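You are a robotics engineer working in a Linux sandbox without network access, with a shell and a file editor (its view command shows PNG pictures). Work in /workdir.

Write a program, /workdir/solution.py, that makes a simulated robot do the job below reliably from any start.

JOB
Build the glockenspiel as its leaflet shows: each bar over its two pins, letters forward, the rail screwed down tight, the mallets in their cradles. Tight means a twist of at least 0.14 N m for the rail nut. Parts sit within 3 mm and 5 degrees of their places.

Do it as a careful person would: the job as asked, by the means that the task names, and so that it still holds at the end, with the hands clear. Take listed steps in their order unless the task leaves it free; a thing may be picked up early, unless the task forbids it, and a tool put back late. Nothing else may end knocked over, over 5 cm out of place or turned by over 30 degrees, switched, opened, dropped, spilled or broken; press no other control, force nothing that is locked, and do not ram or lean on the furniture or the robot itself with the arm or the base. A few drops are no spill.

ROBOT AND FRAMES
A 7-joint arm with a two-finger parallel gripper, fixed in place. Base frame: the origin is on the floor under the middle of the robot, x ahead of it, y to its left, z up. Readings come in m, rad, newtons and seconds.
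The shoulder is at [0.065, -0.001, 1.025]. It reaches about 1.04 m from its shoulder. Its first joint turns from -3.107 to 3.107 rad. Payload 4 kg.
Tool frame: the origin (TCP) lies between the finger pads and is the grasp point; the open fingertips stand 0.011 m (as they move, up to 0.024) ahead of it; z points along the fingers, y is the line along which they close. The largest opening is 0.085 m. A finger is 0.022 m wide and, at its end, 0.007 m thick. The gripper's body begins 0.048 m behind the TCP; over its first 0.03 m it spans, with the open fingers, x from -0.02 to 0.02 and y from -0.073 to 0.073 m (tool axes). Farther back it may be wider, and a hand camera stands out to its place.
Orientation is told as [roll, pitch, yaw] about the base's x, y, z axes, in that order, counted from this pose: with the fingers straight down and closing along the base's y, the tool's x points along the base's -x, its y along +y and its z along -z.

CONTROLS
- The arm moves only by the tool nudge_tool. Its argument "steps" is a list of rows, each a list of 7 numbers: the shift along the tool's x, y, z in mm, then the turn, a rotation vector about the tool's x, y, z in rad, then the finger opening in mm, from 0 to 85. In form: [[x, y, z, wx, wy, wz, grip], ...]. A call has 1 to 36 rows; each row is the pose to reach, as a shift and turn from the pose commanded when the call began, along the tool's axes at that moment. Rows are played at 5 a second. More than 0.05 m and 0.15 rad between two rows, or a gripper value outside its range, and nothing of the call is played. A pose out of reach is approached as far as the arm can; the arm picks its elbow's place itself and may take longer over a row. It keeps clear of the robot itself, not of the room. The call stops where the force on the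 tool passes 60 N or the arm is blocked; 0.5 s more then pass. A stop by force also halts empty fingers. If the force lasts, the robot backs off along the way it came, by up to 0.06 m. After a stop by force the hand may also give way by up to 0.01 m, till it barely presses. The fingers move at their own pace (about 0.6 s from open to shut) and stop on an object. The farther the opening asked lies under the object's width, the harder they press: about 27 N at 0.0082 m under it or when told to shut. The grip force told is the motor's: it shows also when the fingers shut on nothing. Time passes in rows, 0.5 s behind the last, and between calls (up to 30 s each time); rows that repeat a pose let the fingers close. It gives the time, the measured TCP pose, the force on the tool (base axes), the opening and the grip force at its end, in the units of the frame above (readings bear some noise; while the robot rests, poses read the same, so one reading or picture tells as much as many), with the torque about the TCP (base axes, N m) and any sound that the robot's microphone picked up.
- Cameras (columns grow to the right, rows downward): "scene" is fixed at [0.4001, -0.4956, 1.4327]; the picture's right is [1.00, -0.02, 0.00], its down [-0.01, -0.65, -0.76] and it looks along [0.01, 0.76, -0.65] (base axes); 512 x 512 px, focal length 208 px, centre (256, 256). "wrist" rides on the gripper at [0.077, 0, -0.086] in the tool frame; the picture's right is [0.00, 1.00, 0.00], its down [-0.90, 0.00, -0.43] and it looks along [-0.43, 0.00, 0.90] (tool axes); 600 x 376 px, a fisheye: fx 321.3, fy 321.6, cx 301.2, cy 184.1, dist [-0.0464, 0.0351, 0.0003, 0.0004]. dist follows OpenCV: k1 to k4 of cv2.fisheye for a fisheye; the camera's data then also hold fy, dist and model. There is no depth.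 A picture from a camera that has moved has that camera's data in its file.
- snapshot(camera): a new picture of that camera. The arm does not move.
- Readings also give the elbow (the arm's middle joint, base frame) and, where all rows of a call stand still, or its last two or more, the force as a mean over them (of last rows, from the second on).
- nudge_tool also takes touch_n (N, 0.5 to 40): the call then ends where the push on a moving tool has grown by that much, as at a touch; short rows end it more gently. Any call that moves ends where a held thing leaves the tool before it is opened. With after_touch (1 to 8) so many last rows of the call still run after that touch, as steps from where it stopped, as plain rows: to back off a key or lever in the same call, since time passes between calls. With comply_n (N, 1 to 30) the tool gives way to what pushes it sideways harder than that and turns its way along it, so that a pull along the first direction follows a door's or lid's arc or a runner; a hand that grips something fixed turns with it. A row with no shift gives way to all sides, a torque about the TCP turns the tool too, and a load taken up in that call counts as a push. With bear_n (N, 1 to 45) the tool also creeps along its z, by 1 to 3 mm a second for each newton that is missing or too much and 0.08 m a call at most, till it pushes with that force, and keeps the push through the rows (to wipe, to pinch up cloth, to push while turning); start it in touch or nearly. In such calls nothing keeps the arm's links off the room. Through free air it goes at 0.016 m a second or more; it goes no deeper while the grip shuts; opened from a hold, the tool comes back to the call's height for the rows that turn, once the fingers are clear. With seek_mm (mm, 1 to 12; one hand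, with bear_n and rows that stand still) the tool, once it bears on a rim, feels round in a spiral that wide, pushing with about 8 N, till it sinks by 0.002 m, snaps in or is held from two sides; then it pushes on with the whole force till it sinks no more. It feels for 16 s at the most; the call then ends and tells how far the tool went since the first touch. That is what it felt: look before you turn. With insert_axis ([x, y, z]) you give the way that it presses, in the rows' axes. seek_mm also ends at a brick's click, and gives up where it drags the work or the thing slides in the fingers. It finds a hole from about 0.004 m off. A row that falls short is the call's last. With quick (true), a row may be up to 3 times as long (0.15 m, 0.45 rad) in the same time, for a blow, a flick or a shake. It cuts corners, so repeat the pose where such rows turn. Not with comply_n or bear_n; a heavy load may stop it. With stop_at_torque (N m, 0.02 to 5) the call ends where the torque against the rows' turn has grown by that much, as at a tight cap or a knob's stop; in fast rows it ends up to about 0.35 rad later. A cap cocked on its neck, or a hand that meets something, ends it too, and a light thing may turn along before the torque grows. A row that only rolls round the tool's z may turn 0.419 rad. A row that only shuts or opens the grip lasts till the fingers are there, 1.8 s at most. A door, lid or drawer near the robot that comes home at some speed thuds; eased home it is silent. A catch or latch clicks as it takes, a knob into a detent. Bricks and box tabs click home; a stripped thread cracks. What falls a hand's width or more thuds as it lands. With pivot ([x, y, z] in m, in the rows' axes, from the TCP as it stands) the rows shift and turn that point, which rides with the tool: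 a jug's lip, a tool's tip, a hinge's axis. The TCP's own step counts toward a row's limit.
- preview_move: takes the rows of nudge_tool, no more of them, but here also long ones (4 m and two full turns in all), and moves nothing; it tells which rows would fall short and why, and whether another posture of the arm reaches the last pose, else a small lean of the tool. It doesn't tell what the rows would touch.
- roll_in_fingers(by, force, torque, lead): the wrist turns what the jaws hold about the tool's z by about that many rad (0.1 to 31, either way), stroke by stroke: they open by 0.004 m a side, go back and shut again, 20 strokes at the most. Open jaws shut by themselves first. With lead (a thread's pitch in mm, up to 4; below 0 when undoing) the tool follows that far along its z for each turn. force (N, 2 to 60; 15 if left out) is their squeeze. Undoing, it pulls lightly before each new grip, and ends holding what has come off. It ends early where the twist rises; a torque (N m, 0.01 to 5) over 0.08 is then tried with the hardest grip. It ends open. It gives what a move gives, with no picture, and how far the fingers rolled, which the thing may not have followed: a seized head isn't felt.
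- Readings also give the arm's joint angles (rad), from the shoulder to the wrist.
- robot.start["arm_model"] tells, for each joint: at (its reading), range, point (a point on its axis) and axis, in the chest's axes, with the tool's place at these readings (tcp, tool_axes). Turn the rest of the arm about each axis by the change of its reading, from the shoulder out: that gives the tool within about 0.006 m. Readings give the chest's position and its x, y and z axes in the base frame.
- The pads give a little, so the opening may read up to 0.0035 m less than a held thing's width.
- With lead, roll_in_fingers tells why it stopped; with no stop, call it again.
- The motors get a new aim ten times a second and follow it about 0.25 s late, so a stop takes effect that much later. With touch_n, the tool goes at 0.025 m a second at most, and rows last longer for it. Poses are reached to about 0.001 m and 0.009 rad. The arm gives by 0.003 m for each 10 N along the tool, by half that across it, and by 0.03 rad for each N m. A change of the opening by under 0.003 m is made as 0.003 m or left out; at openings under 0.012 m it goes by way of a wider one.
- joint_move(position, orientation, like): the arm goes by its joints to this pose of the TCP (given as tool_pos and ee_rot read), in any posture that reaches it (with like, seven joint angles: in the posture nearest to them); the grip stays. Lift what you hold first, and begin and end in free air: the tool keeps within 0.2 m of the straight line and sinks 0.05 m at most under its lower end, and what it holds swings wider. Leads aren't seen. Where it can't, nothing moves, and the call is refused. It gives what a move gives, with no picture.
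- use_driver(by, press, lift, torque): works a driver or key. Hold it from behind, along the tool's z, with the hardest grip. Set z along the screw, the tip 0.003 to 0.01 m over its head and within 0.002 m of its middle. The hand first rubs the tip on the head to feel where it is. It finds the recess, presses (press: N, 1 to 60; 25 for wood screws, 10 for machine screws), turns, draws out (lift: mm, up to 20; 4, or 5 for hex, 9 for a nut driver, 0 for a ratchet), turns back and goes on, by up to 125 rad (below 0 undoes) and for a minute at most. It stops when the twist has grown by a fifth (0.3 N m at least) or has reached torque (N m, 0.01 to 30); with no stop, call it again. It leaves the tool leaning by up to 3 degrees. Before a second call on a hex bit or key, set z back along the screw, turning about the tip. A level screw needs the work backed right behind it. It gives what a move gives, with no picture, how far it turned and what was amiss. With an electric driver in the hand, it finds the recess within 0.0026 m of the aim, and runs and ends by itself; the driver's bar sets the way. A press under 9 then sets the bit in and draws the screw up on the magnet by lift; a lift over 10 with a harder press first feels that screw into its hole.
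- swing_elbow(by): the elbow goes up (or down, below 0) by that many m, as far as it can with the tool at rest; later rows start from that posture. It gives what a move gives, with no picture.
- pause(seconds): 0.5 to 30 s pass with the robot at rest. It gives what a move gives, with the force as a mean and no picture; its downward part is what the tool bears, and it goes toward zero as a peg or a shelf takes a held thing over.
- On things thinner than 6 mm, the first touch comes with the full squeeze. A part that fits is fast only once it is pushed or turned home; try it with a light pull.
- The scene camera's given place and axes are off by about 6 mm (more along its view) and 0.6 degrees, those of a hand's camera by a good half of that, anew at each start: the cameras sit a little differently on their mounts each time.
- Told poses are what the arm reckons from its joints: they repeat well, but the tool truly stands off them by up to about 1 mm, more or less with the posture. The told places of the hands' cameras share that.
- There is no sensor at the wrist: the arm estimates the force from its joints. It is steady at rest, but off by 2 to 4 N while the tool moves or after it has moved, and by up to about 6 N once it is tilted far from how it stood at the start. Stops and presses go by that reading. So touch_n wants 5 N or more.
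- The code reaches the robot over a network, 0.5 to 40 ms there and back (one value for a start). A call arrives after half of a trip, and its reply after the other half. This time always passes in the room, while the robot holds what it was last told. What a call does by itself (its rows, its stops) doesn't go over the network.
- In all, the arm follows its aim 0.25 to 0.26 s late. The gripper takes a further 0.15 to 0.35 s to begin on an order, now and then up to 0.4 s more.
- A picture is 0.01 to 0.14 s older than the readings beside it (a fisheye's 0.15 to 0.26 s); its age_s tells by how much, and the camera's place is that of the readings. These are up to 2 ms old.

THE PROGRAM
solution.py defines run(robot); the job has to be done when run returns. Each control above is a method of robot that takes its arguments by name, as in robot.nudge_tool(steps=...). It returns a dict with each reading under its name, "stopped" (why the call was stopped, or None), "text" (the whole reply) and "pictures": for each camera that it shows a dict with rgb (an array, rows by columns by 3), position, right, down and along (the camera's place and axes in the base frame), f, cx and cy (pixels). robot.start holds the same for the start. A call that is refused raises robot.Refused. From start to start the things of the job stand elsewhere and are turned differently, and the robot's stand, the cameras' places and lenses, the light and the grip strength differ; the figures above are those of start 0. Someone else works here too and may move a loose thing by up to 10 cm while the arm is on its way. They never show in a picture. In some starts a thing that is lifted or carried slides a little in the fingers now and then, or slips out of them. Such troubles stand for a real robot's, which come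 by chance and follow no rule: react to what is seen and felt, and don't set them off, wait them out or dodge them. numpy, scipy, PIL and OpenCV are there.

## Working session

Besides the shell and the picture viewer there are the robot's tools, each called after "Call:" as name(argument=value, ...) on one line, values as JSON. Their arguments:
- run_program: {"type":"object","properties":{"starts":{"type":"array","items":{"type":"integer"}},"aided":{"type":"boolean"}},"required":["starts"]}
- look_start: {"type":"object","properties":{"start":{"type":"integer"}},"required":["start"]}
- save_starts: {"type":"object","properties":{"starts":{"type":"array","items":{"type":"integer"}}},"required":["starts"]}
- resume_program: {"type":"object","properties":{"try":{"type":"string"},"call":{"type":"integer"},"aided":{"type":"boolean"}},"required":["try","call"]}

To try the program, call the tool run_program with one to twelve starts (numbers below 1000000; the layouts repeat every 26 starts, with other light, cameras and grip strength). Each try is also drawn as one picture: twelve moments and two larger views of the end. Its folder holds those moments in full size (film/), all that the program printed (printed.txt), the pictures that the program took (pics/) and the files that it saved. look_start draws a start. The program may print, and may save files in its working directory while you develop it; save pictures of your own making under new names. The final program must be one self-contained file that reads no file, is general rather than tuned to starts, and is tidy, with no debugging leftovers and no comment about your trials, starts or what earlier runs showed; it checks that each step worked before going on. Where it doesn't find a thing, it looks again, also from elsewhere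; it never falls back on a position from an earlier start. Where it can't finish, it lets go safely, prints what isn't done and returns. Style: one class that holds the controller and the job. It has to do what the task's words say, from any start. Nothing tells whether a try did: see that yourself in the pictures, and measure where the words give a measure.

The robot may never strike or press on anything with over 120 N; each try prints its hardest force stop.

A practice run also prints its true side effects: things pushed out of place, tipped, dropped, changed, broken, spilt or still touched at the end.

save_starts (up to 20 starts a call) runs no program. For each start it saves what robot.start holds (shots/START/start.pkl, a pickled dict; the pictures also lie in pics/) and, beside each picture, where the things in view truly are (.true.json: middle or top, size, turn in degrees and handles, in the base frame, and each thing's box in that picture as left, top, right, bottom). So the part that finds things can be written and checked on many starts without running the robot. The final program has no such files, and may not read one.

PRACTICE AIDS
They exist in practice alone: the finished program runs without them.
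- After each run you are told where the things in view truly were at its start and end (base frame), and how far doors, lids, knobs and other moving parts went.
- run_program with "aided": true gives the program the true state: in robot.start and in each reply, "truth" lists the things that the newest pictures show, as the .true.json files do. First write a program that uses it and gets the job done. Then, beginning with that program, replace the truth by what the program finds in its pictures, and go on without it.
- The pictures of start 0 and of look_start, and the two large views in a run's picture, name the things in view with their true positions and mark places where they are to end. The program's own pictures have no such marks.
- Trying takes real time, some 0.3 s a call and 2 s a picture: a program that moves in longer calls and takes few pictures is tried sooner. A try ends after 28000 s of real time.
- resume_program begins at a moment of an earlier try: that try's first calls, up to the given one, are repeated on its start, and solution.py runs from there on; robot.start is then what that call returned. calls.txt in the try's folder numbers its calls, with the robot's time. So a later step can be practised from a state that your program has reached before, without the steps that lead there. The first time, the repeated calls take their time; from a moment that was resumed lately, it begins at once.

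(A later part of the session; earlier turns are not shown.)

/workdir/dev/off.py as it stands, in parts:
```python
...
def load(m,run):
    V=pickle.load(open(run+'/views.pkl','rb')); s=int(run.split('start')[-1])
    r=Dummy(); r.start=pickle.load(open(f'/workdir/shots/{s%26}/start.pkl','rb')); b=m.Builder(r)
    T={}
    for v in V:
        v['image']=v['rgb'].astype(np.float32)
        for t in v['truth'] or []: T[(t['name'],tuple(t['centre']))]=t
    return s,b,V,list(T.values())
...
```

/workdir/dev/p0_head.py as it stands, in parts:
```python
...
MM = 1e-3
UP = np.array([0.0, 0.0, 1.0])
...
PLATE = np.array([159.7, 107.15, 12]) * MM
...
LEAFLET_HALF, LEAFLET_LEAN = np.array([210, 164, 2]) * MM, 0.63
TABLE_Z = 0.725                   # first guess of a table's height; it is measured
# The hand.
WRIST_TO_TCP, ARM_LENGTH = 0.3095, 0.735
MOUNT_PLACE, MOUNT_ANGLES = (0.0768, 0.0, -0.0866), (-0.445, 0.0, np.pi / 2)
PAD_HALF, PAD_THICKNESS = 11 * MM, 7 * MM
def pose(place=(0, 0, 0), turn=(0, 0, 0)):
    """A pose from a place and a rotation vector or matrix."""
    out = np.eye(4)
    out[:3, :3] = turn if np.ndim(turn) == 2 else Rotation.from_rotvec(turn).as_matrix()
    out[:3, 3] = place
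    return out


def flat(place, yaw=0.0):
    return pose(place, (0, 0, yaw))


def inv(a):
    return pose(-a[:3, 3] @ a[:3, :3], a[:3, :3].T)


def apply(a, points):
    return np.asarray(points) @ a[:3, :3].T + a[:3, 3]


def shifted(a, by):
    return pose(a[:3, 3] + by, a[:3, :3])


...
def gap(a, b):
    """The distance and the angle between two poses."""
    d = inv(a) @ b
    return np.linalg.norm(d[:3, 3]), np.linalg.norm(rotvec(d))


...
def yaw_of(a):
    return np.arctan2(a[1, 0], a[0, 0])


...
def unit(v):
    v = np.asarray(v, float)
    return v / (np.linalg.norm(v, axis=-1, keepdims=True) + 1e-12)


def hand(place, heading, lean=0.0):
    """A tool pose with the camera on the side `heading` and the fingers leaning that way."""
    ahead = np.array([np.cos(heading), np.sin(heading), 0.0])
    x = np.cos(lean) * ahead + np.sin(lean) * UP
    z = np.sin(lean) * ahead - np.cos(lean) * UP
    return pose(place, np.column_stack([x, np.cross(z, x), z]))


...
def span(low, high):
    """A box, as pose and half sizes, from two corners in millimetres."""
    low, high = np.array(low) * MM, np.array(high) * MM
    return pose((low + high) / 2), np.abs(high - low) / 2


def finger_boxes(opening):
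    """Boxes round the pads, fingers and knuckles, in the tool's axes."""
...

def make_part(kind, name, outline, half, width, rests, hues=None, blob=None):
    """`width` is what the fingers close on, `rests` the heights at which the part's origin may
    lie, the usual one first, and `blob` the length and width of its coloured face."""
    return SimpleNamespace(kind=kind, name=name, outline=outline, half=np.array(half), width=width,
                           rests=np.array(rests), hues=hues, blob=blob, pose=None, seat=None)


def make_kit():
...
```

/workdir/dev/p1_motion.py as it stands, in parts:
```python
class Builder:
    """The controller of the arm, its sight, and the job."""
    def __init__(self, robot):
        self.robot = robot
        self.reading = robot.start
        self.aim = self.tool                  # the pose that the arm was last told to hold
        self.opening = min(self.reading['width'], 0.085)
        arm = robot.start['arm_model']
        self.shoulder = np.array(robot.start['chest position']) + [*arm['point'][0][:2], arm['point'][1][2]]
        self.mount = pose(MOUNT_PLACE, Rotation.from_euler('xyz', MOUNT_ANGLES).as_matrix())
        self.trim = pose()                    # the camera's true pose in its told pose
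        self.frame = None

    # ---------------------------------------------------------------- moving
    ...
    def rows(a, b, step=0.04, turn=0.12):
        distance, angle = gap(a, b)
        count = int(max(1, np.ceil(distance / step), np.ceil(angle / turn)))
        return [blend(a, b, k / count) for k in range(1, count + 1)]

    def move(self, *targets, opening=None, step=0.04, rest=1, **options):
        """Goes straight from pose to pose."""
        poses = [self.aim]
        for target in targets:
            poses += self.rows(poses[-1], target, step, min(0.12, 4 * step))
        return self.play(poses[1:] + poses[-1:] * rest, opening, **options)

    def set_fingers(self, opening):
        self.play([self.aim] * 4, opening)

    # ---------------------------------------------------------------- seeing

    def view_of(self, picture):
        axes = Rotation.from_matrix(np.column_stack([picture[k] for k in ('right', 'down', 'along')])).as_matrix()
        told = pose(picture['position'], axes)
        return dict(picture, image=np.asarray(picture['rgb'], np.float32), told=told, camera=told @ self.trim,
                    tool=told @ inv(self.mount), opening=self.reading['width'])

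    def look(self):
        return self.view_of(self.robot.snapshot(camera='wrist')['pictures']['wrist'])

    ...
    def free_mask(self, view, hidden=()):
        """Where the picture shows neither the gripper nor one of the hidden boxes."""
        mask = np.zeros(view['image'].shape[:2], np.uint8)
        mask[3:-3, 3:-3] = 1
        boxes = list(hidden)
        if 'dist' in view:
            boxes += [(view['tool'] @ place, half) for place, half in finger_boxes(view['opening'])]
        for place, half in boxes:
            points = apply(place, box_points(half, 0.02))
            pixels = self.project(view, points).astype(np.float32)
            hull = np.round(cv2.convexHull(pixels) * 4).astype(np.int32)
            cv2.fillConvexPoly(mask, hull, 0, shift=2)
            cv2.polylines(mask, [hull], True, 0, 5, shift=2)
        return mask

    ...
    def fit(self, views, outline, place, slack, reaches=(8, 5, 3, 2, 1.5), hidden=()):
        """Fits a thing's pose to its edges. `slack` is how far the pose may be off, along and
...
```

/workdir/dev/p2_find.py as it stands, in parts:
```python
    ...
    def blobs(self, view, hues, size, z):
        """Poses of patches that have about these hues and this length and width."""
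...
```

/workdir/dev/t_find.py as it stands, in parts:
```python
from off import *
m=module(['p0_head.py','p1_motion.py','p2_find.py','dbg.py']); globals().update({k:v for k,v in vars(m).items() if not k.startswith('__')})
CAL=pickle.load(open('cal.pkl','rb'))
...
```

```bash
cd /workdir/dev; cat col1.py dbg.py exp0.py exp2h.py exp7h.py arm.py; cat vm.py cropm.py
```

```text
def run(robot):
    b=Builder(robot); out=[]
    def keep(tag):
        r=robot.snapshot(camera='wrist'); v=b.view_of(r['pictures']['wrist']); del v['image']; v['tag']=tag; v['truth']=r.get('truth'); out.append(v); return r.get('truth')
    def cam_pose(eye,heading,lean):
        T=hand((0,0,0),heading,lean); return shifted(T,np.array(eye)-(T@b.mount)[:3,3])
    T=list(robot.start['truth'])
    for k,a in enumerate(np.radians([60,30,0])):
        P=hand(b.shoulder+[0.45*np.cos(a),0.45*np.sin(a),0.03],a,0.6)
        if k==0:
            e=Rotation.from_matrix(P[:3,:3]@np.diag([-1.,1,-1])).as_euler('xyz')
            b.reading=robot.joint_move(position=P[:3,3].tolist(),orientation=e.tolist(),like=[a,0.2,0,1.6,0,0.8,0]); b.aim=b.tool
        b.move(P,rest=2); T+=keep('sweep')
    t=[t for t in T if t['name']=='glockenspiel frame'][0]
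    F=flat((*t['centre'][:2],0.725),np.radians(t['yaw'])); H=yaw_of(F)+np.pi/2
    for x,y,z,dh,lean in [(0,40,170,0,0.3),(-40,40,170,1.2,0.0),(40,40,170,-1.2,0.0),(0,-30,170,0,0.6),(0,60,240,0,0.1)]:
        P=cam_pose(apply(F,np.array([x,y,z+30])*MM),H+dh,lean); b.move(P,rest=2); keep('cal')
    for x,y,z,lean in [(0,-170,300,0.44),(-330,-160,280,0.44),(-330,60,280,0.7),(0,-60,300,0.8),(330,-160,280,0.44),(330,60,280,0.75)]:
        eye=apply(F,np.array([x,y,z])*MM); h=(H+b.bearing(eye))/2 if lean>0.5 else H
        P=cam_pose(eye,h,lean)
        while b.stretch(P)>0.71: lean+=0.05; P=cam_pose(eye,h,lean)
        b.move(P,rest=2); keep('survey')
    pickle.dump(out,open('views.pkl','wb'))


import pickle, time
def fmt(a):
    e=Rotation.from_matrix(a[:3,:3]).as_euler('xyz')
    return f"{np.round(a[:3,3]*1e3,2)} {np.round(np.degrees(e),2)}"
def draw(b,view,things,scale=2):
    im=cv2.resize((255*(view['image'][...,::-1]/255)**0.7).astype(np.uint8),None,fx=scale,fy=scale,interpolation=cv2.INTER_CUBIC)
    for outline,place in things:
        P=apply(place,outline(apply(inv(place),view['camera'][:3,3]))[:,:3])
        for u in b.project(view,P):
            u=(u+.5)*scale-.5
            if abs(u).max()<5000: cv2.circle(im,(int(u[0]*16),int(u[1]*16)),12,(0,255,0),-1,cv2.LINE_AA,4)
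    return im
def state(b,tag=''):
    r=b.reading
    print(tag,'t',r['time_s'],'tool',fmt(inv(b.frame)@b.tool) if b.frame is not None else r['tool_pos'],'F',r.get('mean force',r['ft_force']),'T',r['ft_torque'],'w',r['width'],r['gripper_force'],(r['stopped'] or '')[:90],[l for l in r['text'].split('\n') if ':' not in l or l.startswith(('sound','heard','roll'))])
HE=pose(np.array([0.65,0.29,3.59])*MM,np.array([2.03,-6.16,-0.65])*MM)
S3=np.array([5*MM,5*MM,1*MM,0.003,0.003,0.1])
def grip_pose(point,heading,lean,opening):
    # lowest pad corner at point
    T=hand((0,0,0),heading,lean); c=np.array([-PAD_HALF*np.clip(lean/0.3,0,1),0,tip_length(opening)])
    T[:3,3]=np.array(point)-T[:3,:3]@c
    T[2,3]+=point[2]-min(apply(T,[[s*PAD_HALF,0,tip_length(opening)] for s in (-1,1)])[:,2])
    return T
def setup(robot):
    b=Builder(robot); b.trim=HE; b.frame=flat((0.5691,0.3044,0.7245),np.radians(-45.46)); return b
def do_bar(b,i,xy,yaw,lean,depth=0.0):
    F=b.frame; H=yaw_of(F)+np.pi/2
    B=flat((*xy,0.7245+SLAT_Z+BAR_HEIGHT/2),np.radians(yaw+90)); ol=lambda e:bar_outline(e,i)
    G=grip_pose(B[:3,3]-UP*(BAR_HEIGHT/2+depth),yaw_of(B),lean,0.025)
    hi=lambda T:pose((*T[:2,3],0.83),T[:3,:3])
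    b.move(hi(b.aim),hi(G),shifted(G,UP*0.03),opening=0.037,rest=2); v=b.look()
    B,q=b.fit([v],ol,B,S3); print('bar',i,fmt(B),q)
    G=grip_pose(B[:3,3]-UP*(BAR_HEIGHT/2+depth),yaw_of(B),lean,0.025)
    b.move(G,step=0.008); state(b,'at'); b.set_fingers(0.0165); state(b,'gripped')
    held=inv(b.tool)@B
    goal=F@flat((PIN_X[i],ROW_Y-NODE*BAR_LENGTHS[i],FELT_Z+BAR_HEIGHT/2),np.pi/2)
    T=shifted(goal,UP*0.014)@inv(held)
    b.move(hi(b.aim),hi(T),T,step=0.025,rest=2); state(b,'hover'); v=b.look()
    B2,q=b.fit([v],ol,v['tool']@held,np.array([3*MM,3*MM,3*MM,0.01,0.1,0.05]))
    hid=[(B2,np.array([BAR_LENGTHS[i],BAR_WIDTH,BAR_HEIGHT])/2)]+[(F@flat((PIN_X[k],ROW_Y-NODE*BAR_LENGTHS[k],FELT_Z+BAR_HEIGHT/2),np.pi/2),np.array([BAR_LENGTHS[k],BAR_WIDTH,BAR_HEIGHT])/2) for k in range(i)]
    F2,q2=b.fit([v],frame_outline,F,np.array([2*MM,2*MM,1*MM,0.002,0.002,0.02]),hidden=hid)
    print('in hand moved',fmt(inv(v['tool']@held)@B2),q,'frame',fmt(inv(F)@F2),q2)
    cv2.imwrite(f'hover{i}.png',draw(b,v,[(ol,B2),(frame_outline,F2)]))
    held=inv(b.tool)@B2
    goal=F2@inv(F)@goal
    b.move(shifted(goal,UP*0.012)@inv(held),step=0.004); print('err',fmt(inv(goal)@b.tool@held))
    b.move(shifted(goal,UP*(0.0058+depth))@inv(held),step=0.0015,touch_n=5,rest=2); state(b,'down'); print('err',fmt(inv(goal)@b.tool@held))
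    b.set_fingers(0.031); state(b,'open'); b.move(shifted(b.aim,UP*0.02),step=0.01,rest=2)
    v=b.look(); B3,q=b.fit([v],ol,goal,np.array([3*MM,3*MM,3*MM,0.02,0.1,0.05])); print('placed',fmt(inv(goal)@B3),q)
    cv2.imwrite(f'placed{i}.png',draw(b,v,[(ol,B3)]))
BARS=[((0.301,0.427),-46),((0.763,-0.037),-41),((0.645,0.065),-41),((0.229,0.502),-46),((0.684,0.031),-41),((0.337,0.389),-46),((0.724,-0.003),-41),((0.265,0.465),-46)]
def resumed(robot):
    if 'arm_model' not in robot.start:
        s=pickle.loads(ARM); robot.start['arm_model']=s; robot.start.setdefault('chest position',[0,0,1.025])
    return setup(robot)
def seat(F,k): return F@flat((PIN_X[k],ROW_Y-NODE*BAR_LENGTHS[k],FELT_Z+BAR_HEIGHT/2),np.pi/2)
def barboxes(F): return [(seat(F,k),np.array([BAR_LENGTHS[k],BAR_WIDTH,BAR_HEIGHT])/2) for k in range(8)]
def hi(T,z=0.85): return pose((*T[:2,3],z),T[:3,:3])
def pick_rail(b,off=0.06,side=1):
    F=b.frame
    R=flat((0.43,0.184,0.7245+0.004),np.radians(-48)+(np.pi if side<0 else 0))
    V=hand((0.43-0.03,0.184-0.03,0.88),yaw_of(F)+np.pi/2)
    b.move(hi(b.aim),V,opening=0.034,rest=2); v=b.look()
    R,q=b.fit([v],rail_outline,R,S3); print('rail',fmt(R),q); cv2.imwrite('rail0.png',draw(b,v,[(rail_outline,R)]))
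    G=grip_pose(apply(R,(off,0,-0.0025)),yaw_of(R),0,0.018)
    b.move(shifted(G,UP*0.04),rest=2); v1=b.look()
    R,q=b.fit([v,v1],rail_outline,R,S3); print('rail',fmt(R),q); cv2.imwrite('rail1.png',draw(b,v1,[(rail_outline,R)]))
    G=grip_pose(apply(R,(off,0,-0.0025)),yaw_of(R),0,0.018)
    b.move(G,step=0.008); state(b,'at'); b.set_fingers(0.009); state(b,'gripped')
    return inv(b.tool)@R
def nut_grip(N,heading,lean,low=1.5*MM):
    T=hand((0,0,0),heading,lean); u=min(8*MM,PAD_HALF*lean/0.3) if lean<0.6 else 10*MM
    c=np.array([-u,0,tip_length(0.02)])
    T[:3,3]=N[:3,3]-T[:3,:3]@c
    T[2,3]+=N[2,3]-0.006+low-min(apply(T,[[s*PAD_HALF,0,tip_length(0.02)] for s in (-1,1)])[:,2])
    return T
ARM=b'\x80\x04\x95b\x03\x00\x00\x00\x00\x00\x00}\x94(\x8c\x02at\x94]\x94(G?\xf6\xa0\x07\xddD\x13UG?\xd6\xe0L\x05\x92\x108G\xbf\xb1\x83\xf9\x1edo\x15G?\xf7\xac\xcfk\xe3}\xe9G?\x99\x8f\x1d>\xd5\'\xe5G?\xf4\xe2\xa1\xb5\xc7\xcd\x8aG?\xfa\x81\xb8f\xe4:\xa8e\x8c\x05range\x94]\x94(]\x94(G\xc0\x08oD\x91)\x88\x90G@\x08oD\x91)\x88\x90e]\x94(G\xc0\x01\x97\xc6\xfb\xd2s\xd6G@\x01\x97\xc6\xfb\xd2s\xd6e]\x94(G\xc0\x08oD\x91)\x88\x90G@\x08oD\x91)\x88\x90e]\x94(G?\xa1\xdf\xb98\x9bR\x00G@\x04>\xef^\xc8\x0cte]\x94(G\xc0\x08oD\x91)\x88\x90G@\x08oD\x91)\x88\x90e]\x94(G\xc0\x00V\x19\x11H\xfd\xa0G@\x00V\x19\x11H\xfd\xa0e]\x94(G\xc0\x08oD\x91)\x88\x90G@\x08oD\x91)\x88\x90ee\x8c\x05point\x94]\x94(]\x94(G?\xae\xb8Q\xeb\x85\x1e\xb8G\x00\x00\x00\x00\x00\x00\x00\x00G\xbf\xc0oiDg8\x1de]\x94(G?\xb0\xb7\x804m\xc5\xd6G\xbfJ6\xe2\xeb\x1cC-G\x00\x00\x00\x00\x00\x00\x00\x00e]\x94(G?\xb5F\n\xa6L/\x83G?\xb2&\x80\x9dIQ\x83G?\xc9:\x92\xa3\x05S&e]\x94(G?\xb6\x94Fs\x81\xd7\xdcG?\xc2q\xdei\xadB\xc4G?\xd9<6\x114\x04\xeae]\x94(G?\xb9e+\xd3\xc3a\x13G?\xd6\x16\x1eOv_\xd9G?\xd5\xbfH\x7f\xcb\x92:e]\x94(G?\xbb\x98\xc7\xe2\x82@\xb8G?\xdc\x9b\xa5\xe3S\xf7\xcfG?\xd3\xf7\xce\xd9\x16\x87+e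]\x94(G?\xbb\x92:)\xc7y\xa7G?\xdc\x9b\xa5\xe3S\xf7\xcfG?\xc2~\xf9\xdb"\xd0\xe5ee\x8c\x04axis\x94]\x94(]\x94(G\x00\x00\x00\x00\x00\x00\x00\x00G\x00\x00\x00\x00\x00\x00\x00\x00G?\xf0\x00\x00\x00\x00\x00\x00e]\x94(G\xbf\xef\x9b=\x07\xc8K^G?\xc3\xfb\x15\xb5s\xea\xb3G\x00\x00\x00\x00\x00\x00\x00\x00e]\x94(G\xbf\xab\xf4\x87\xfc\xb9#\xa3G\xbf\xd6\x1eOv_\xd8\xaeG\xbf\xed\xfaC\xfe\\\x91\xd1e]\x94(G\xbf\xef\xdaQ\x19\xce\x07_G?\xb7\xae\x14z\xe1G\xaeG?\x98y=\xd9\x7fb\xb7e]\x94(G\xbf\xb5?|\xed\x91hsG\xbf\xee\xc3\xc9\xee\xcb\xfb\x16G?\xd0\xcb)^\x9e\x1b\te]\x94(G\xbf\xef\xe1\xb0\x89\xa0\'RG?\xb6\x04\x18\x93t\xbcjG\xbf\x1a6\xe2\xeb\x1cC-e]\x94(G\xbf\x1a6\xe2\xeb\x1cC-G?\x1a6\xe2\xeb\x1cC-G?\xf0\x00\x00\x00\x00\x00\x00ee\x8c\x06slides\x94]\x94(\x89\x89\x89\x89\x89\x89\x89e\x8c\x03tcp\x94]\x94(G?\xbb\x92:)\xc7y\xa7G?\xdc\x9b\xa5\xe3S\xf7\xcfG?dz\xe1G\xae\x14{e\x8c\ttool_axes\x94]\x94(]\x94(G\xbf\xf0\x00\x00\x00\x00\x00\x00G?*6\xe2\xeb\x1cC-G\xbf\x1a6\xe2\xeb\x1cC-e]\x94(G?*6\xe2\xeb\x1cC-G?\xf0\x00\x00\x00\x00\x00\x00G\xbf\x1a6\xe2\xeb\x1cC-e]\x94(G?\x1a6\xe2\xeb\x1cC-G\xbf\x1a6\xe2\xeb\x1cC-G\xbf\xf0\x00\x00\x00\x00\x00\x00eeu.'
import sys,pickle,cv2,numpy as np
def tile(ims,cols):
    h=max(i.shape[0] for i in ims); w=max(i.shape[1] for i in ims)
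    ims=[cv2.copyMakeBorder(i,0,h-i.shape[0],0,w-i.shape[1],0) for i in ims]
    while len(ims)%cols: ims.append(ims[0]*0)
    return np.vstack([np.hstack(ims[i:i+cols]) for i in range(0,len(ims),cols)])
if __name__=='__main__':
    V=pickle.load(open(sys.argv[1],'rb')); sc=float(sys.argv[2]); cols=int(sys.argv[3]); idx=list(map(int,sys.argv[4:])) or range(len(V))
    cv2.imwrite('/workdir/v/a.png',tile([cv2.resize(V[i]['rgb'][::-1,::-1,::-1],None,fx=sc,fy=sc,interpolation=cv2.INTER_AREA) for i in idx],cols))
import sys,cv2,numpy as np
# cropm out x0 y0 x1 y1 scale cols files...  (coords in the file's px; output flipped 180)
out=sys.argv[1]; x0,y0,x1,y1=map(int,sys.argv[2:6]); sc=float(sys.argv[6]); cols=int(sys.argv[7]); ims=[]
for f in sys.argv[8:]:
    im=cv2.imread(f)[y0:y1,x0:x1][::-1,::-1].copy(); im=cv2.resize(im,None,fx=sc,fy=sc,interpolation=cv2.INTER_CUBIC)
    cv2.putText(im,f.split('/')[-1],(3,14),0,0.45,(0,255,255),1); ims.append(im)
while len(ims)%cols: ims.append(ims[0]*0)
cv2.imwrite(out,np.vstack([np.hstack(ims[i:i+cols]) for i in range(0,len(ims),cols)]))
```

View /workdir/start0/pics/000_scene.png

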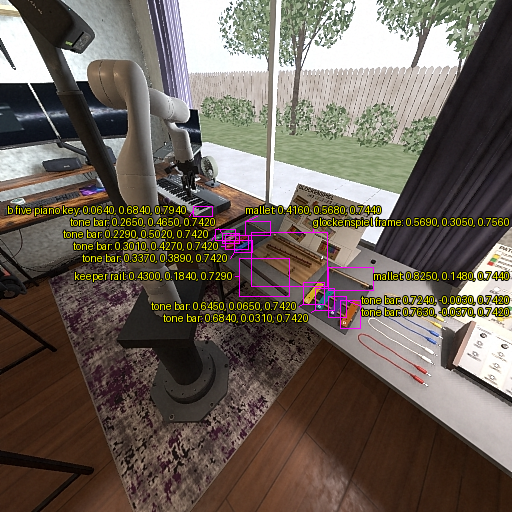

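```bash
cd /workdir/dev; python vm.py ../runs/016_start12/views.pkl 0.85 3 8 9 10 11 12 13; python - <<'E'
import pickle,numpy as np
V=pickle.load(open('/workdir/runs/016_start12/views.pkl','rb'))
T={}
for v in V:
    for t in v['truth'] or []: T[(t['name'],tuple(t['centre']))]=t
for t in T.values(): print({k:t[k] for k in t if k not in('box','camera')})
E
cat truths.py
```

```text
{'name': 'glockenspiel frame', 'centre': [0.587, 0.164, 0.756], 'size': [0.32, 0.215, 0.062], 'yaw': -43.0, 'tilt': 0, 'foot_top_z': [0.725, 0.787]}
{'name': 'tone bar', 'centre': [0.363, 0.321, 0.742], 'size': [0.025, 0.15, 0.005], 'yaw': -45.0, 'tilt': 0, 'foot_top_z': [0.74, 0.745]}
{'name': 'tone bar', 'centre': [0.797, -0.16, 0.742], 'size': [0.025, 0.142, 0.005], 'yaw': -47.0, 'tilt': 0, 'foot_top_z': [0.74, 0.745]}
{'name': 'tone bar', 'centre': [0.691, -0.046, 0.742], 'size': [0.025, 0.134, 0.005], 'yaw': -47.0, 'tilt': 0, 'foot_top_z': [0.74, 0.745]}
{'name': 'tone bar', 'centre': [0.289, 0.395, 0.742], 'size': [0.025, 0.13, 0.005], 'yaw': -45.0, 'tilt': 0, 'foot_top_z': [0.74, 0.745]}
{'name': 'tone bar', 'centre': [0.727, -0.084, 0.742], 'size': [0.025, 0.123, 0.005], 'yaw': -47.0, 'tilt': 0, 'foot_top_z': [0.74, 0.745]}
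{'name': 'tone bar', 'centre': [0.399, 0.285, 0.742], 'size': [0.025, 0.116, 0.005], 'yaw': -45.0, 'tilt': 0, 'foot_top_z': [0.74, 0.745]}
{'name': 'tone bar', 'centre': [0.762, -0.122, 0.742], 'size': [0.025, 0.109, 0.005], 'yaw': -47.0, 'tilt': 0, 'foot_top_z': [0.74, 0.745]}
{'name': 'tone bar', 'centre': [0.326, 0.358, 0.742], 'size': [0.025, 0.106, 0.005], 'yaw': -45.0, 'tilt': 0, 'foot_top_z': [0.74, 0.745]}
{'name': 'keeper rail', 'centre': [0.482, 0.057, 0.729], 'size': [0.316, 0.018, 0.008], 'yaw': -48.0, 'tilt': 0, 'foot_top_z': [0.725, 0.733]}
{'name': 'mallet', 'centre': [0.475, 0.465, 0.744], 'size': [0.207, 0.019, 0.019], 'yaw': -45.0, 'tilt': 9, 'foot_top_z': [0.733, 0.755]}
{'name': 'mallet', 'centre': [0.88, 0.017, 0.744], 'size': [0.207, 0.019, 0.019], 'yaw': -47.0, 'tilt': 9, 'foot_top_z': [0.733, 0.755]}
{'name': 'rail nut', 'centre': [0.536, 0.525, 0.731], 'size': [0.02, 0.02, 0.012], 'yaw': 53.0, 'tilt': 0, 'foot_top_z': [0.725, 0.737]}
{'name': 'rail nut', 'centre': [0.888, -0.113, 0.735], 'size': [0.02, 0.02, 0.012], 'yaw': 94.0, 'tilt': 22, 'foot_top_z': [0.724, 0.745]}
{'name': 'parts rest', 'centre': [0.387, 0.382, 0.738], 'size': [0.2, 0.3, 0.026], 'yaw': -45.0, 'tilt': 0, 'foot_top_z': [0.725, 0.751]}
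{'name': 'c six piano key', 'centre': [0.121, 0.57, 0.794], 'moves': 'turns', 'axis': [0.7, -0.71, 0.0], 'pivot': [0.219, 0.666, 0.795], 'now': -0.0, 'shut_open': [0.0, 3.0]}
{'name': 'parts rest', 'centre': [0.788, -0.062, 0.738], 'size': [0.2, 0.3, 0.026], 'yaw': -47.0, 'tilt': 0, 'foot_top_z': [0.725, 0.751]}
{'name': 'glockenspiel leaflet', 'centre': [0.812, 0.35, 0.858], 'size': [0.42, 0.193, 0.265], 'yaw': -44.0, 'tilt': 0, 'foot_top_z': [0.725, 0.99]}
{'name': 'a sharp five piano key', 'centre': [0.121, 0.614, 0.8], 'moves': 'turns', 'axis': [0.7, -0.71, 0.0], 'pivot': [0.196, 0.688, 0.795], 'now': -0.0, 'shut_open': [0.0, 3.0]}
{'name': 'patch lead', 'centre': [0.863, -0.284, 0.728], 'corners': [[0.819, -0.222, 0.727], [0.799, -0.239, 0.727], [0.913, -0.361, 0.731], [0.94, -0.334, 0.731]], 'top_z': 0.731}
{'name': 'patch lead', 'centre': [0.924, -0.224, 0.728], 'corners': [[0.884, -0.158, 0.727], [0.86, -0.179, 0.727], [0.974, -0.301, 0.731], [1.0, -0.274, 0.731]], 'top_z': 0.731}
{'name': 'patch lead', 'centre': [0.984, -0.164, 0.728], 'corners': [[0.94, -0.102, 0.727], [0.921, -0.118, 0.727], [1.034, -0.241, 0.731], [1.061, -0.214, 0.731]], 'top_z': 0.731}
{'name': 'patch lead', 'centre': [1.044, -0.104, 0.728], 'corners': [[1.0, -0.043, 0.727], [0.979, -0.063, 0.727], [1.094, -0.18, 0.731], [1.121, -0.154, 0.731]], 'top_z': 0.731}
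import json,numpy as np
def truth(s):
    T={}
    for c in ['scene','wrist']:
        for t in json.load(open(f'/workdir/shots/{s}/pics/000_{c}.true.json'))['things']:
            T[(t['name'],tuple(t['centre']))]=t
    return list(T.values())
if __name__=='__main__':
  for s in range(26):
    T=truth(s); F=[t for t in T if t['name']=='glockenspiel frame'][0]
    y=np.radians(F['yaw']); u=np.array([np.cos(y),np.sin(y)]); f=np.array([-u[1],u[0]]); c=np.array(F['centre'][:2])
    d=lambda p: round(float(np.hypot(p[0]-0.06,p[1])),3)
    loc=lambda p: (round(float((np.array(p[:2])-c)@u),3),round(float((np.array(p[:2])-c)@f),3))
    print(s,'studs',d(c-0.15*u+0.075*f),d(c+0.15*u+0.075*f),'bars',max(d(t['centre']) for t in T if t['name']=='tone bar'),'mal',[d(t['centre']) for t in T if t['name']=='mallet'],'nuts',[(d(t['centre']),loc(t['centre'])) for t in T if t['name']=='rail nut'],[loc(t['centre']) for t in T if 'leaf' in t['name']])
```

View /workdir/v/a.png

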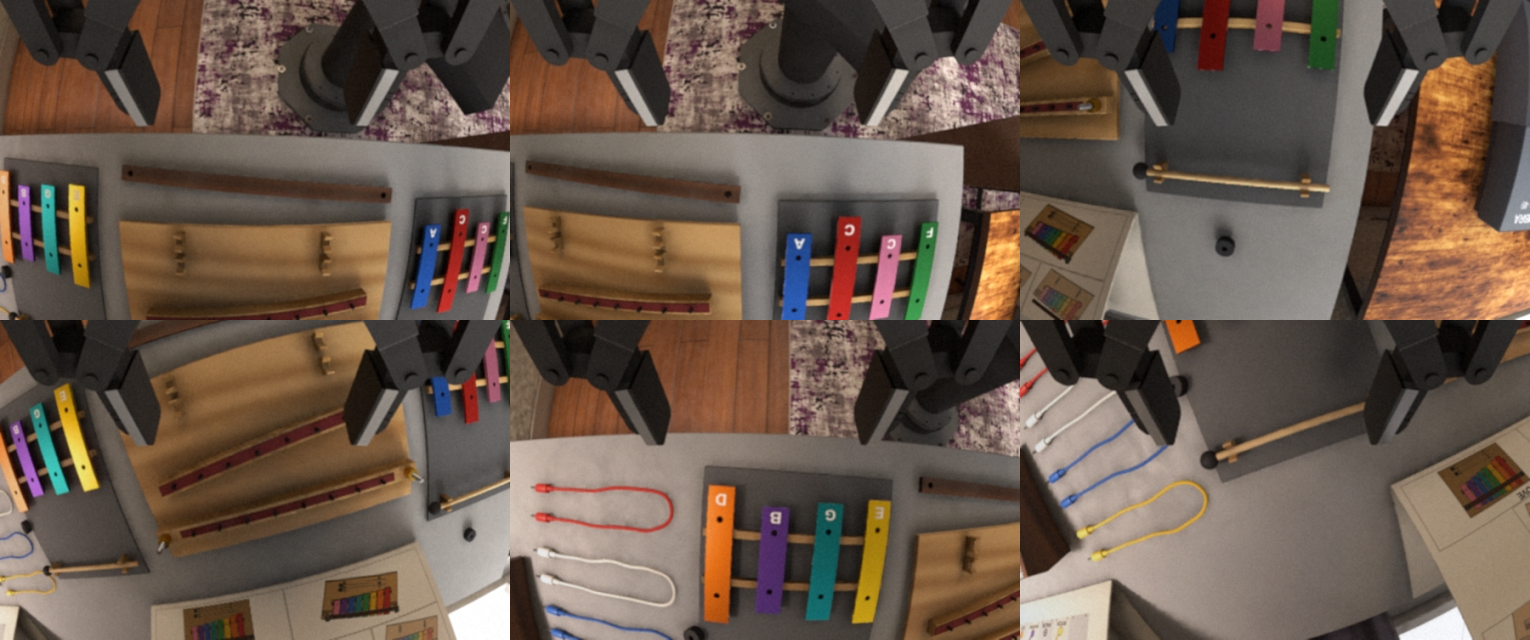

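```bash
cd /workdir/dev; cat exp8.py; tail -n 22 exp7.py; tail -n 25 exp1.py; python truths.py | cut -c1-170
```

```text
def run(robot):
    b=resumed(robot); F=b.frame; H=yaw_of(F)+np.pi/2
    def tr():
        r=robot.snapshot(camera='wrist')
        return [(t['centre'],t['yaw']) for t in r.get('truth',[]) if 'nut' in t['name'] or 'frame' in t['name']]
    S=apply(F,(STUD_X-0.5*MM,ROW_Y-0.2*MM,0.057)); N=flat(S); az=b.bearing(S); lean=0.44; half=0.75
    G=lambda a: nut_grip(N,az+a,lean,2*MM)
    b.move(shifted(b.aim,UP*0.03),shifted(G(half),UP*0.03),opening=0.03); b.move(G(half),step=0.006,touch_n=6); state(b,'at')
    for k in range(30):
        b.play([b.aim],0.011); t0=b.reading['ft_torque'][2]; g=b.reading['gripper_force']; w=b.reading['width']
        why=b.play([G(a) for a in np.linspace(half,-half,13)[1:]],stop_at_torque=0.22 if k>3 else 3); t1=b.reading['ft_torque'][2]; f=b.reading['ft_force']
        a=wrap(np.arctan2(b.tool[1,0],b.tool[0,0])-az)
        b.play([b.aim],0.027); t2=b.reading['ft_torque'][2]; w2=b.reading['width']
        b.play([G(x) for x in np.linspace(a,half,13)[1:]]); t3=b.reading['ft_torque'][2]
        print(k,b.reading['time_s'],'grip',w,g,w2,'end',round(a,2),'tz',t0,t1,t2,t3,f,(why or '')[:60],tr())
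    cv2.imwrite('nut3.png',draw(b,b.look(),[]))
    G=nut_grip(N,H-0.3,0.9); print(b.stretch(G))
    b.move(hand((0.55,0,0.95),0),hand(apply(F,(0.3,0.05,0.15)),H-0.3,0.9),G@pose((0,0,-0.06)),rest=2); state(b,'pre'); v=b.look()
    N,q=b.fit([v],nut_outline,N,np.array([8*MM,8*MM,0.05*MM,1e-3,1e-3,1e-3]),reaches=(14,8,5,3,2,1.5)); print('nut',fmt(N),q); cv2.imwrite('nut0.png',draw(b,v,[(nut_outline,N)]))
    G=nut_grip(N,H-0.3,0.9)
    b.move(shifted(G,UP*0.02),G,step=0.006,touch_n=6,rest=2); state(b,'at'); b.set_fingers(0.011); state(b,'gripped')
    held=inv(b.tool)@N; cv2.imwrite('nut1.png',draw(b,b.look(),[(nut_outline,N)]))
    goal=F@flat((STUD_X,ROW_Y,STUD_Z+0.006),-yaw_of(F))
    T=shifted(goal,UP*0.02-F[:3,1]*0.02)@inv(held)
    b.move(shifted(b.aim,UP*0.03),hand(apply(F,(0.3,0.05,0.12)),H-0.3,0.9),T,step=0.025,rest=2); state(b,'hover'); v=b.look()
    N2,q=b.fit([v],nut_outline,v['tool']@held,np.array([3*MM,3*MM,0.05*MM,0.002,0.002,1e-3]))
    print('in hand moved',fmt(inv(v['tool']@held)@N2),q)
    R=F@flat((0,ROW_Y,COLLAR_Z+0.004))
    F2,q2=b.fit([v],frame_outline,F,np.array([2*MM,2*MM,0.3*MM,0.002,0.002,0.02]),hidden=barboxes(F)+[(R,RAIL_HALF)])
    print('frame',fmt(inv(F)@F2),q2)
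    cv2.imwrite('nut2.png',draw(b,v,[(nut_outline,N2),(frame_outline,F2),(rail_outline,R)]))
    held=inv(b.tool)@N2; goal=F2@inv(F)@goal
    T=pose((shifted(goal,UP*0.004)@inv(held))[:3,3],G[:3,:3])
    b.move(shifted(T,UP*0.01),T,step=0.005,rest=2)
    b.move(shifted(b.aim,-UP*0.012),step=0.0006,touch_n=4); state(b,'touch'); print('err',fmt(inv(goal)@b.tool@held))
    b.set_fingers(0.03); v=b.look()
    N3,q=b.fit([v],nut_outline,b.tool@held,np.array([1*MM,1*MM,3*MM,0.05,0.05,1e-3])); print('nut at',fmt(inv(F)@N3),q)
    cv2.imwrite('nut3.png',draw(b,v,[(nut_outline,N3)]))
def run(robot):
    b=setup(robot); F=b.frame; H=yaw_of(F)+np.pi/2
    b.reading=robot.joint_move(position=list(apply(F,(0,-0.08,0.3))),orientation=[0,0,H-np.pi],like=[0.5,0.6,0,1.3,0,1.3,0.3]); b.aim=b.tool
    for lean in (0,0.2,0.44,0.85):
        G=grip_pose(apply(F,(0,-0.06,0.012)),H,lean,0.025)
        b.move(shifted(G,UP*0.03),shifted(G,UP*0.004),opening=0.025,rest=2); b.move(shifted(G,-UP*0.008),step=0.001,touch_n=5); state(b,'touch'); print(lean,(b.tool[2,3]-G[2,3])*1e3)
        b.move(shifted(G,UP*0.03))
    for i,lean in enumerate([0,0.3,0,0.44,0.2,0,0.44,0]):
        do_bar(b,i,*BARS[i],lean)
0 studs 0.651 0.714 bars 0.704 mal [0.67, 0.779] nuts [(0.598, (-0.338, -0.01))] []
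1 studs 0.693 0.729 bars 0.71 mal [0.74, 0.822] nuts [(0.417, (-0.11, -0.199)), (0.5, (0.053, -0.135))] []
2 studs 0.609 0.618 bars 0.587 mal [0.641, 0.683] nuts [(0.598, (-0.378, -0.041)), (0.353, (0.115, -0.193))] [(-0.034, 0.258)]
3 studs 0.758 0.771 bars 0.73 mal [0.793, 0.829] nuts [(0.734, (-0.348, -0.011)), (0.497, (0.11, -0.198))] []
4 studs 0.632 0.702 bars 0.669 mal [0.692, 0.763] nuts [(0.64, (-0.343, 0.056)), (0.48, (0.155, -0.192))] []
5 studs 0.687 0.728 bars 0.756 mal [0.734, 0.862] nuts [(0.725, (-0.395, 0.05)), (0.772, (0.197, 0.104))] []
6 studs 0.663 0.696 bars 0.699 mal [0.678, 0.776] nuts [(0.762, (-0.278, 0.151)), (0.692, (0.242, 0.032))] []
7 studs 0.619 0.712 bars 0.718 mal [0.655, 0.828] nuts [(0.732, (-0.316, 0.182)), (0.452, (0.097, -0.207))] []
8 studs 0.723 0.787 bars 0.776 mal [0.714, 0.863] nuts [(0.551, (-0.412, -0.156))] []
9 studs 0.646 0.738 bars 0.731 mal [0.658, 0.815] nuts [(0.413, (-0.024, -0.201))] []
10 studs 0.647 0.697 bars 0.686 mal [0.687, 0.789] nuts [(0.424, (-0.144, -0.148)), (0.762, (0.305, 0.066))] [(-0.01, 0.267)]
11 studs 0.67 0.729 bars 0.727 mal [0.68, 0.813] nuts [(0.42, (-0.35, -0.233)), (0.847, (0.259, 0.154))] []
12 studs 0.568 0.698 bars 0.754 mal [0.623, 0.82] nuts [(0.709, (-0.284, 0.229)), (0.836, (0.409, 0.003))] []
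13 studs 0.617 0.698 bars 0.728 mal [0.616, 0.769] nuts [(0.682, (-0.315, 0.127)), (0.918, (0.393, 0.178))] [(-0.013, 0.234)]
14 studs 0.639 0.655 bars 0.652 mal [0.709, 0.75] nuts [(0.609, (-0.197, 0.033)), (0.444, (0.215, -0.186))] []
15 studs 0.692 0.756 bars 0.767 mal [0.738, 0.859] nuts [(0.479, (-0.384, -0.196)), (0.755, (0.24, 0.026))] []
16 studs 0.746 0.809 bars 0.795 mal [0.797, 0.886] nuts [(0.706, (-0.241, 0.03)), (0.559, (0.017, -0.142))] []
17 studs 0.628 0.74 bars 0.756 mal [0.636, 0.846] nuts [(0.525, (-0.431, -0.05)), (0.433, (0.018, -0.208))] []
18 studs 0.672 0.725 bars 0.702 mal [0.734, 0.818] nuts [(0.639, (-0.191, 0.038)), (0.796, (0.35, 0.045))] []
19 studs 0.626 0.696 bars 0.674 mal [0.644, 0.755] nuts [(0.367, (-0.022, -0.209)), (0.84, (0.271, 0.173))] [(0.031, 0.231)]
20 studs 0.692 0.712 bars 0.715 mal [0.71, 0.821] nuts [(0.818, (-0.259, 0.181))] []
21 studs 0.624 0.707 bars 0.773 mal [0.688, 0.867] nuts [(0.576, (-0.195, 0.027)), (0.779, (0.188, 0.137))] []
22 studs 0.636 0.698 bars 0.717 mal [0.642, 0.782] nuts [(0.773, (-0.308, 0.193))] []
23 studs 0.667 0.729 bars 0.736 mal [0.714, 0.826] nuts [(0.679, (-0.333, 0.06)), (0.969, (0.313, 0.262))] [(-0.008, 0.268)]
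24 studs 0.786 0.792 bars 0.751 mal [0.763, 0.865] nuts [(0.535, (-0.03, -0.164)), (0.549, (0.236, -0.212))] []
25 studs 0.693 0.725 bars 0.731 mal [0.705, 0.802] nuts [(0.665, (-0.354, -0.01)), (0.881, (0.275, 0.194))] []
```

```bash
cd /workdir/dev; python - <<'E'
import re
s=open('p0_head.py').read()
s=s.replace("WRIST_TO_TCP, ARM_LENGTH = 0.3095, 0.735\n","UPPER_ARM, FOREARM, WRIST_TO_TCP = 0.4208, 0.3143, 0.3095\nEASY_STRETCH, FULL_STRETCH = 0.69, 0.729\n")
s=s.replace('''def make_part(''','''def hand_boxes(opening):
    """The fingers, the palm, the wrist, the camera and the plug behind it."""
    return finger_boxes(opening) + [span((-22, -73, -80), (22, 73, -48)), span((-46, -46, -340), (46, 46, -78)),
                                    span((46, -66, -135), (115, 66, -72)), span((-70, -15, -135), (-40, 15, -95))]


def frame_boxes():
    """The plate, the two ribs with their pins, the studs and the cradles."""
    front, half = span((-134, -9, 0), (134, 9, 42))
    return [span((-160, -108, 0), (160, 108, 12)), span((-156, 58, 0), (156, 77, 43)),
            (flat((0, -2.6 * MM, 0), 0.1138) @ front, half), span((-150, 64, 0), (-142, 71, 62)),
            span((142, 64, 0), (150, 71, 62)), span((-80, -102, 0), (-72, -55, 32)), span((76, -102, 0), (84, -55, 32))]


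def leaflet_boxes():
    """The leaning sheet with the prop behind it."""
    sheet, half = span((-213, -3, -5), (213, 150, 332))
    return [(pose(turn=(-LEAFLET_LEAN, 0, 0)) @ sheet, half)]


def placed(place, boxes):
    return [(place @ box, half) for box, half in boxes]


def clearance(ones, others):
    """The least gap between two lists of boxes, by their separating axes."""
    (a, half_a), (b, half_b) = (map(np.array, zip(*boxes)) for boxes in (ones, others))
    turn = np.einsum('aji,bjk->abik', a[:, :3, :3], b[:, :3, :3])
    shift = np.einsum('aji,abj->abi', a[:, :3, :3], b[None, :, :3, 3] - a[:, None, :3, 3])
    own, theirs = np.broadcast_to(np.eye(3), turn.shape), turn.swapaxes(2, 3)
    crossed = np.cross(own[:, :, :, None], theirs[:, :, None]).reshape(*turn.shape[:2], 9, 3)
    axes = unit(np.concatenate([own, theirs, crossed], 2))
    gaps = (np.abs(axes @ shift[..., None]) - np.abs(axes) @ half_a[:, None, :, None]
            - np.abs(axes @ turn) @ half_b[None, :, :, None])
    return gaps.max(2).min()


def make_part(''')
open('p0_head.py','w').write(s)
s=open('p1_motion.py').read()
s=s.replace("        self.frame = None\n","        self.table = TABLE_Z\n        self.frame = self.leaflet = None\n        self.kit = make_kit()\n        self.fixtures = []                    # boxes round what the parts rest on\n        self.part = self.held = None          # the part in the fingers and its pose in the tool's axes\n")
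s=s.replace("boxes += [(view['tool'] @ place, half) for place, half in finger_boxes(view['opening'])]","boxes += placed(view['tool'], finger_boxes(view['opening']))")
s=s.replace('''    # ---------------------------------------------------------------- seeing
''','''    # ---------------------------------------------------------------- keeping clear

    def reachable(self, tool, spare=0.0):
        """Whether the arm takes a pose with its elbow up and its wrist joints inside their ranges."""
        stretch, ahead = self.stretch(tool), unit(tool[:3, 3] - WRIST_TO_TCP * tool[:3, 2] - self.shoulder)
        if not 0.27 < stretch < FULL_STRETCH + spare:
            return False
        side = unit(np.cross(UP, ahead))
        bend = np.arccos(min(1, (FOREARM ** 2 + stretch ** 2 - UPPER_ARM ** 2) / (2 * FOREARM * stretch)))
        hinge = np.cross(np.cos(bend) * ahead + np.sin(bend) * np.cross(side, ahead), tool[:3, 2])
        return hinge @ side > 0.3 - 30 * spare and -unit(hinge) @ tool[:3, 1] > np.cos(2.7)

    def obstacles(self, but=None):
        boxes = [(pose((0, 0, self.table - 0.503)), np.array([2, 2, 0.5]))] + self.fixtures
        boxes += [(part.pose, part.half) for part in self.kit
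                  if part.pose is not None and part is not but and part is not self.part]
        if self.frame is not None:
            boxes += placed(self.frame, frame_boxes())
            if self.leaflet is not None:
                boxes += placed(self.leaflet, leaflet_boxes())
            else:
                boxes += [box for x in (-0.04, 0.04) for box in placed(self.frame @ pose((x, 0.115, 0)), leaflet_boxes())]
        return boxes

    def routes(self, goal):
        """Ways to a pose as lists of corners, low and direct ones first."""
        def raised(tool, z):
            tool = shifted(tool, UP * max(0, self.table + z - tool[2, 3]))
            inward = unit((self.shoulder - tool[:3, 3]) * (1, 1, 0))
            return shifted(tool, inward * max(0, self.stretch(tool) - FULL_STRETCH + 3 * MM))

        def forward(tool):
            return shifted(tool, -self.frame[:3, 1] * max(0, apply(inv(self.frame), tool[:3, 3])[1] - 0.02))

        ways = [[]]
        if self.frame is not None:
            middle = apply(self.frame, (0, -0.1, 0.1))
            ways += [[forward(self.aim)], [forward(goal)], [forward(self.aim), forward(goal)],
                     [forward(self.aim), hand(middle, self.bearing(middle), 0.2), forward(goal)]]
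        for heights in ((0.06, 0.08, 0.1, 0.12), (0.15, 0.19, 0.24)):
            for way in ways:
                for z in heights:
                    if self.part is not None or z > 0.09:
                        yield [raised(corner, z) for corner in (self.aim, *way, goal)] + [goal]

    def travel(self, goal, opening=None):
        """Goes to a pose by a way that keeps the hand and its load clear of everything known."""
        obstacles = self.obstacles()
        boxes = hand_boxes(self.opening if opening is None else opening) + hand_boxes(self.opening)[:6]
        if self.part is not None:
            boxes = hand_boxes(self.part.width) + [(self.held, self.part.half)]
        here, there = (clearance(placed(tool, boxes), obstacles) - MM for tool in (self.aim, goal))

        def free(tool):
            least = min(10 * MM, here + gap(self.aim, tool)[0] / 5, there + gap(goal, tool)[0] / 5)
            return self.reachable(tool, 3 * MM) and clearance(placed(tool, boxes), obstacles) > least

        for corners in self.routes(goal):
            corners = [b for a, b in zip([self.aim] + corners, corners) if max(gap(a, b)) > 1e-4] or [goal]
            if all(free(tool) for a, b in zip([self.aim] + corners, corners) for tool in self.rows(a, b, 0.012, 0.06)):
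                why = self.move(*corners, opening=opening, step=0.045 if self.part is None else 0.025, rest=2)
                if why:
                    raise Setback(f'the arm stopped on its way: {why}')
                return
        raise Setback('no clear way for the hand')

    def look_at(self, point, distance, turn=0.0, opening=0.085):
        """Takes a picture of a point from as near overhead as the arm can."""
        obstacles, bearing = self.obstacles(), self.bearing(point)
        square = yaw_of(self.frame) + np.pi / 2
        for lean in (0.4, 0.2, 0.55, 0.7, 0.0, 0.85, 1.0):
            for heading in (square + turn, bearing + turn / 2, bearing, bearing - 0.5, bearing + 0.5):
                tool = hand((0, 0, 0), heading, lean)
                tool = shifted(tool, point - apply(tool @ self.mount, (0, -0.05 * distance, distance)))
                if (self.reachable(tool) and self.stretch(tool) < 0.715
                        and clearance(placed(tool, hand_boxes(opening)), obstacles) > 15 * MM):
                    self.travel(tool, opening)
                    return self.look()
        return None

    # ---------------------------------------------------------------- seeing
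''')
s='''class Setback(Exception):
    """A step did not work."""


'''+s
open('p1_motion.py','w').write(s)
E
cat > p3_cal.py <<'E'


    # ---------------------------------------------------------------- getting ready

    def spot_frame(self, view):
        """The frame's pose, if a picture shows it."""
        fits = [self.fit([view], frame_outline, guess @ flat((0, 0, -PLATE[2]), turn), (15, 15, 15, 5, 5, 100),
                         (10, 6, 4, 3, 2, 1.5), self.on_frame())
                for guess in self.blobs(view, (15, 45), 2 * PLATE[:2], self.table + PLATE[2]) for turn in (0, np.pi)]
        place, share = max(fits, key=lambda fit: fit[1], default=(None, 0))
        return flat(place[:3, 3], yaw_of(place)) if share > 0.75 else None

    def on_frame(self):
        return []

    def find_frame(self):
        """Looks round from high above the table."""
        for radius, lean in ((0.45, 0.65), (0.55, 0.8), (0.4, 0.4)):
            for bearing in np.radians([30, 0, 60, -30, 90]):
                tool = hand(self.shoulder + [radius * np.cos(bearing), radius * np.sin(bearing), 0.03], bearing, lean)
                angles = Rotation.from_matrix(tool[:3, :3] @ np.diag([-1.0, 1.0, -1.0])).as_euler('xyz')
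                self.reading = self.robot.joint_move(position=tool[:3, 3].tolist(), orientation=angles.tolist(),
                                                     like=[float(bearing), 0.2, 0, 1.6, 0, 0.8, 0])
                self.aim = self.tool
                self.move(tool, opening=0.085, rest=2)
                self.frame = self.spot_frame(self.look())
                if self.frame is not None:
                    return
        raise Setback('the frame is not to be seen')

    def calibrate(self):
        """Finds how the camera sits on the hand, from views of the frame that have to agree."""
        sightings = []
        for eye, turn, lean in (((0, 60, 270), 0, 0.1), ((0, 40, 200), 0, 0.3), ((-40, 40, 200), 1.2, 0),
                                ((0, -30, 200), 0, 0.6), ((40, 40, 200), -1.2, 0)):
            tool = hand((0, 0, 0), yaw_of(self.frame) + np.pi / 2 + turn, lean)
            tool = shifted(tool, apply(self.frame, np.array(eye) * MM) - (tool @ self.mount)[:3, 3])
            self.travel(shifted(tool, -self.frame[:3, 1] * max(0, self.stretch(tool) - 0.71)))
            view = self.look()
            place, share = self.fit([view], frame_outline, self.frame, (8, 8, 8, 10, 10, 30), (16, 10, 6, 4, 3, 2, 1.5))
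            if share < 0.7:
                raise Setback('the frame is not where it was seen')
            sightings.append((view, place))
            self.frame = flat(place[:3, 3], yaw_of(place))
        points = np.array([(x, y, 0.025) for x in (-0.12, 0.12) for y in (-0.05, 0.07)])

        def misfit(p):
            trim, frame = pose(p[:3], p[3:6]), apply(flat(p[6:9], p[9]), points)
            errors = [apply(view['told'] @ trim @ inv(view['camera']) @ place, points) - frame for view, place in sightings]
            return np.r_[np.ravel(errors) / (0.8 * MM), p[:3] / (4 * MM), p[3:6] / 0.007]

        best = least_squares(misfit, np.r_[np.zeros(6), self.frame[:3, 3], yaw_of(self.frame)], x_scale=MM)
        if best.fun[:-6].std() > 1:
            raise Setback('the views of the frame do not agree')
        self.trim, self.frame, self.table = pose(best.x[:3], best.x[3:6]), flat(best.x[6:9], best.x[9]), best.x[8]
        return [dict(view, camera=view['told'] @ self.trim) for view, _ in sightings]
E
cat > col2.py <<'E'


def run(robot):
    b=Builder(robot); out=[]; T=list(robot.start['truth'])
    snap=robot.snapshot
    class R:
        def __getattr__(s,k): return getattr(robot,k)
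        def snapshot(s,camera):
            r=snap(camera=camera); T.extend(r.get('truth') or []); return r
    b.robot=R()
    b.find_frame(); V=b.calibrate()
    for v in V: v['tag']='cal'
    for x,y in [(120,-140),(330,-140),(330,10),(330,170),(120,110),(-120,110),(-330,170),(-330,10),(-330,-140),(-120,-140)]:
        v=b.look_at(apply(b.frame,np.array([x,y,0])*MM),0.29)
        if v is None: print('no view',x,y); continue
        v['tag']='survey'; V.append(v)
    for v in V:
        v.pop('image'); v.pop('overhead',None)
    T={(t['name'],tuple(t['centre'])):t for t in T}
    pickle.dump(dict(views=V,truth=list(T.values()),trim=b.trim,frame=b.frame),open('views.pkl','wb'))
    print(round(b.table*1e3,1),b.reading['time_s'],np.round(b.reading['joint angles'],1))
E
cat p0_head.py > /tmp/h.py; (cat p0_head.py; echo; echo; cat p1_motion.py; cat p2_find.py p3_cal.py dbg.py col2.py) > ../solution.py; python -c "
import ast;ast.parse(open('/workdir/solution.py').read())"; head -c 300 p2_find.py; python - <<'E'
import pickle
s=pickle.load(open('/workdir/shots/0/start.pkl','rb')); print(s.keys())
E
```

```text
    # ---------------------------------------------------------------- finding things

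    def overhead(self, view):
        """The picture laid flat on a plane just over the table, with a way back to places."""
        if 'overhead' not in view:
            eye, level = view['camera'][:3, 3], self.dict_keys(['stopped', 'text', 'time_s', 'tool_pos', 'ee_rot', 'ft_force', 'ft_torque', 'width', 'gripper_force', 'joint angles', 'elbow', 'chest position', 'chest axes', 'pictures', 'arm_model'])
```

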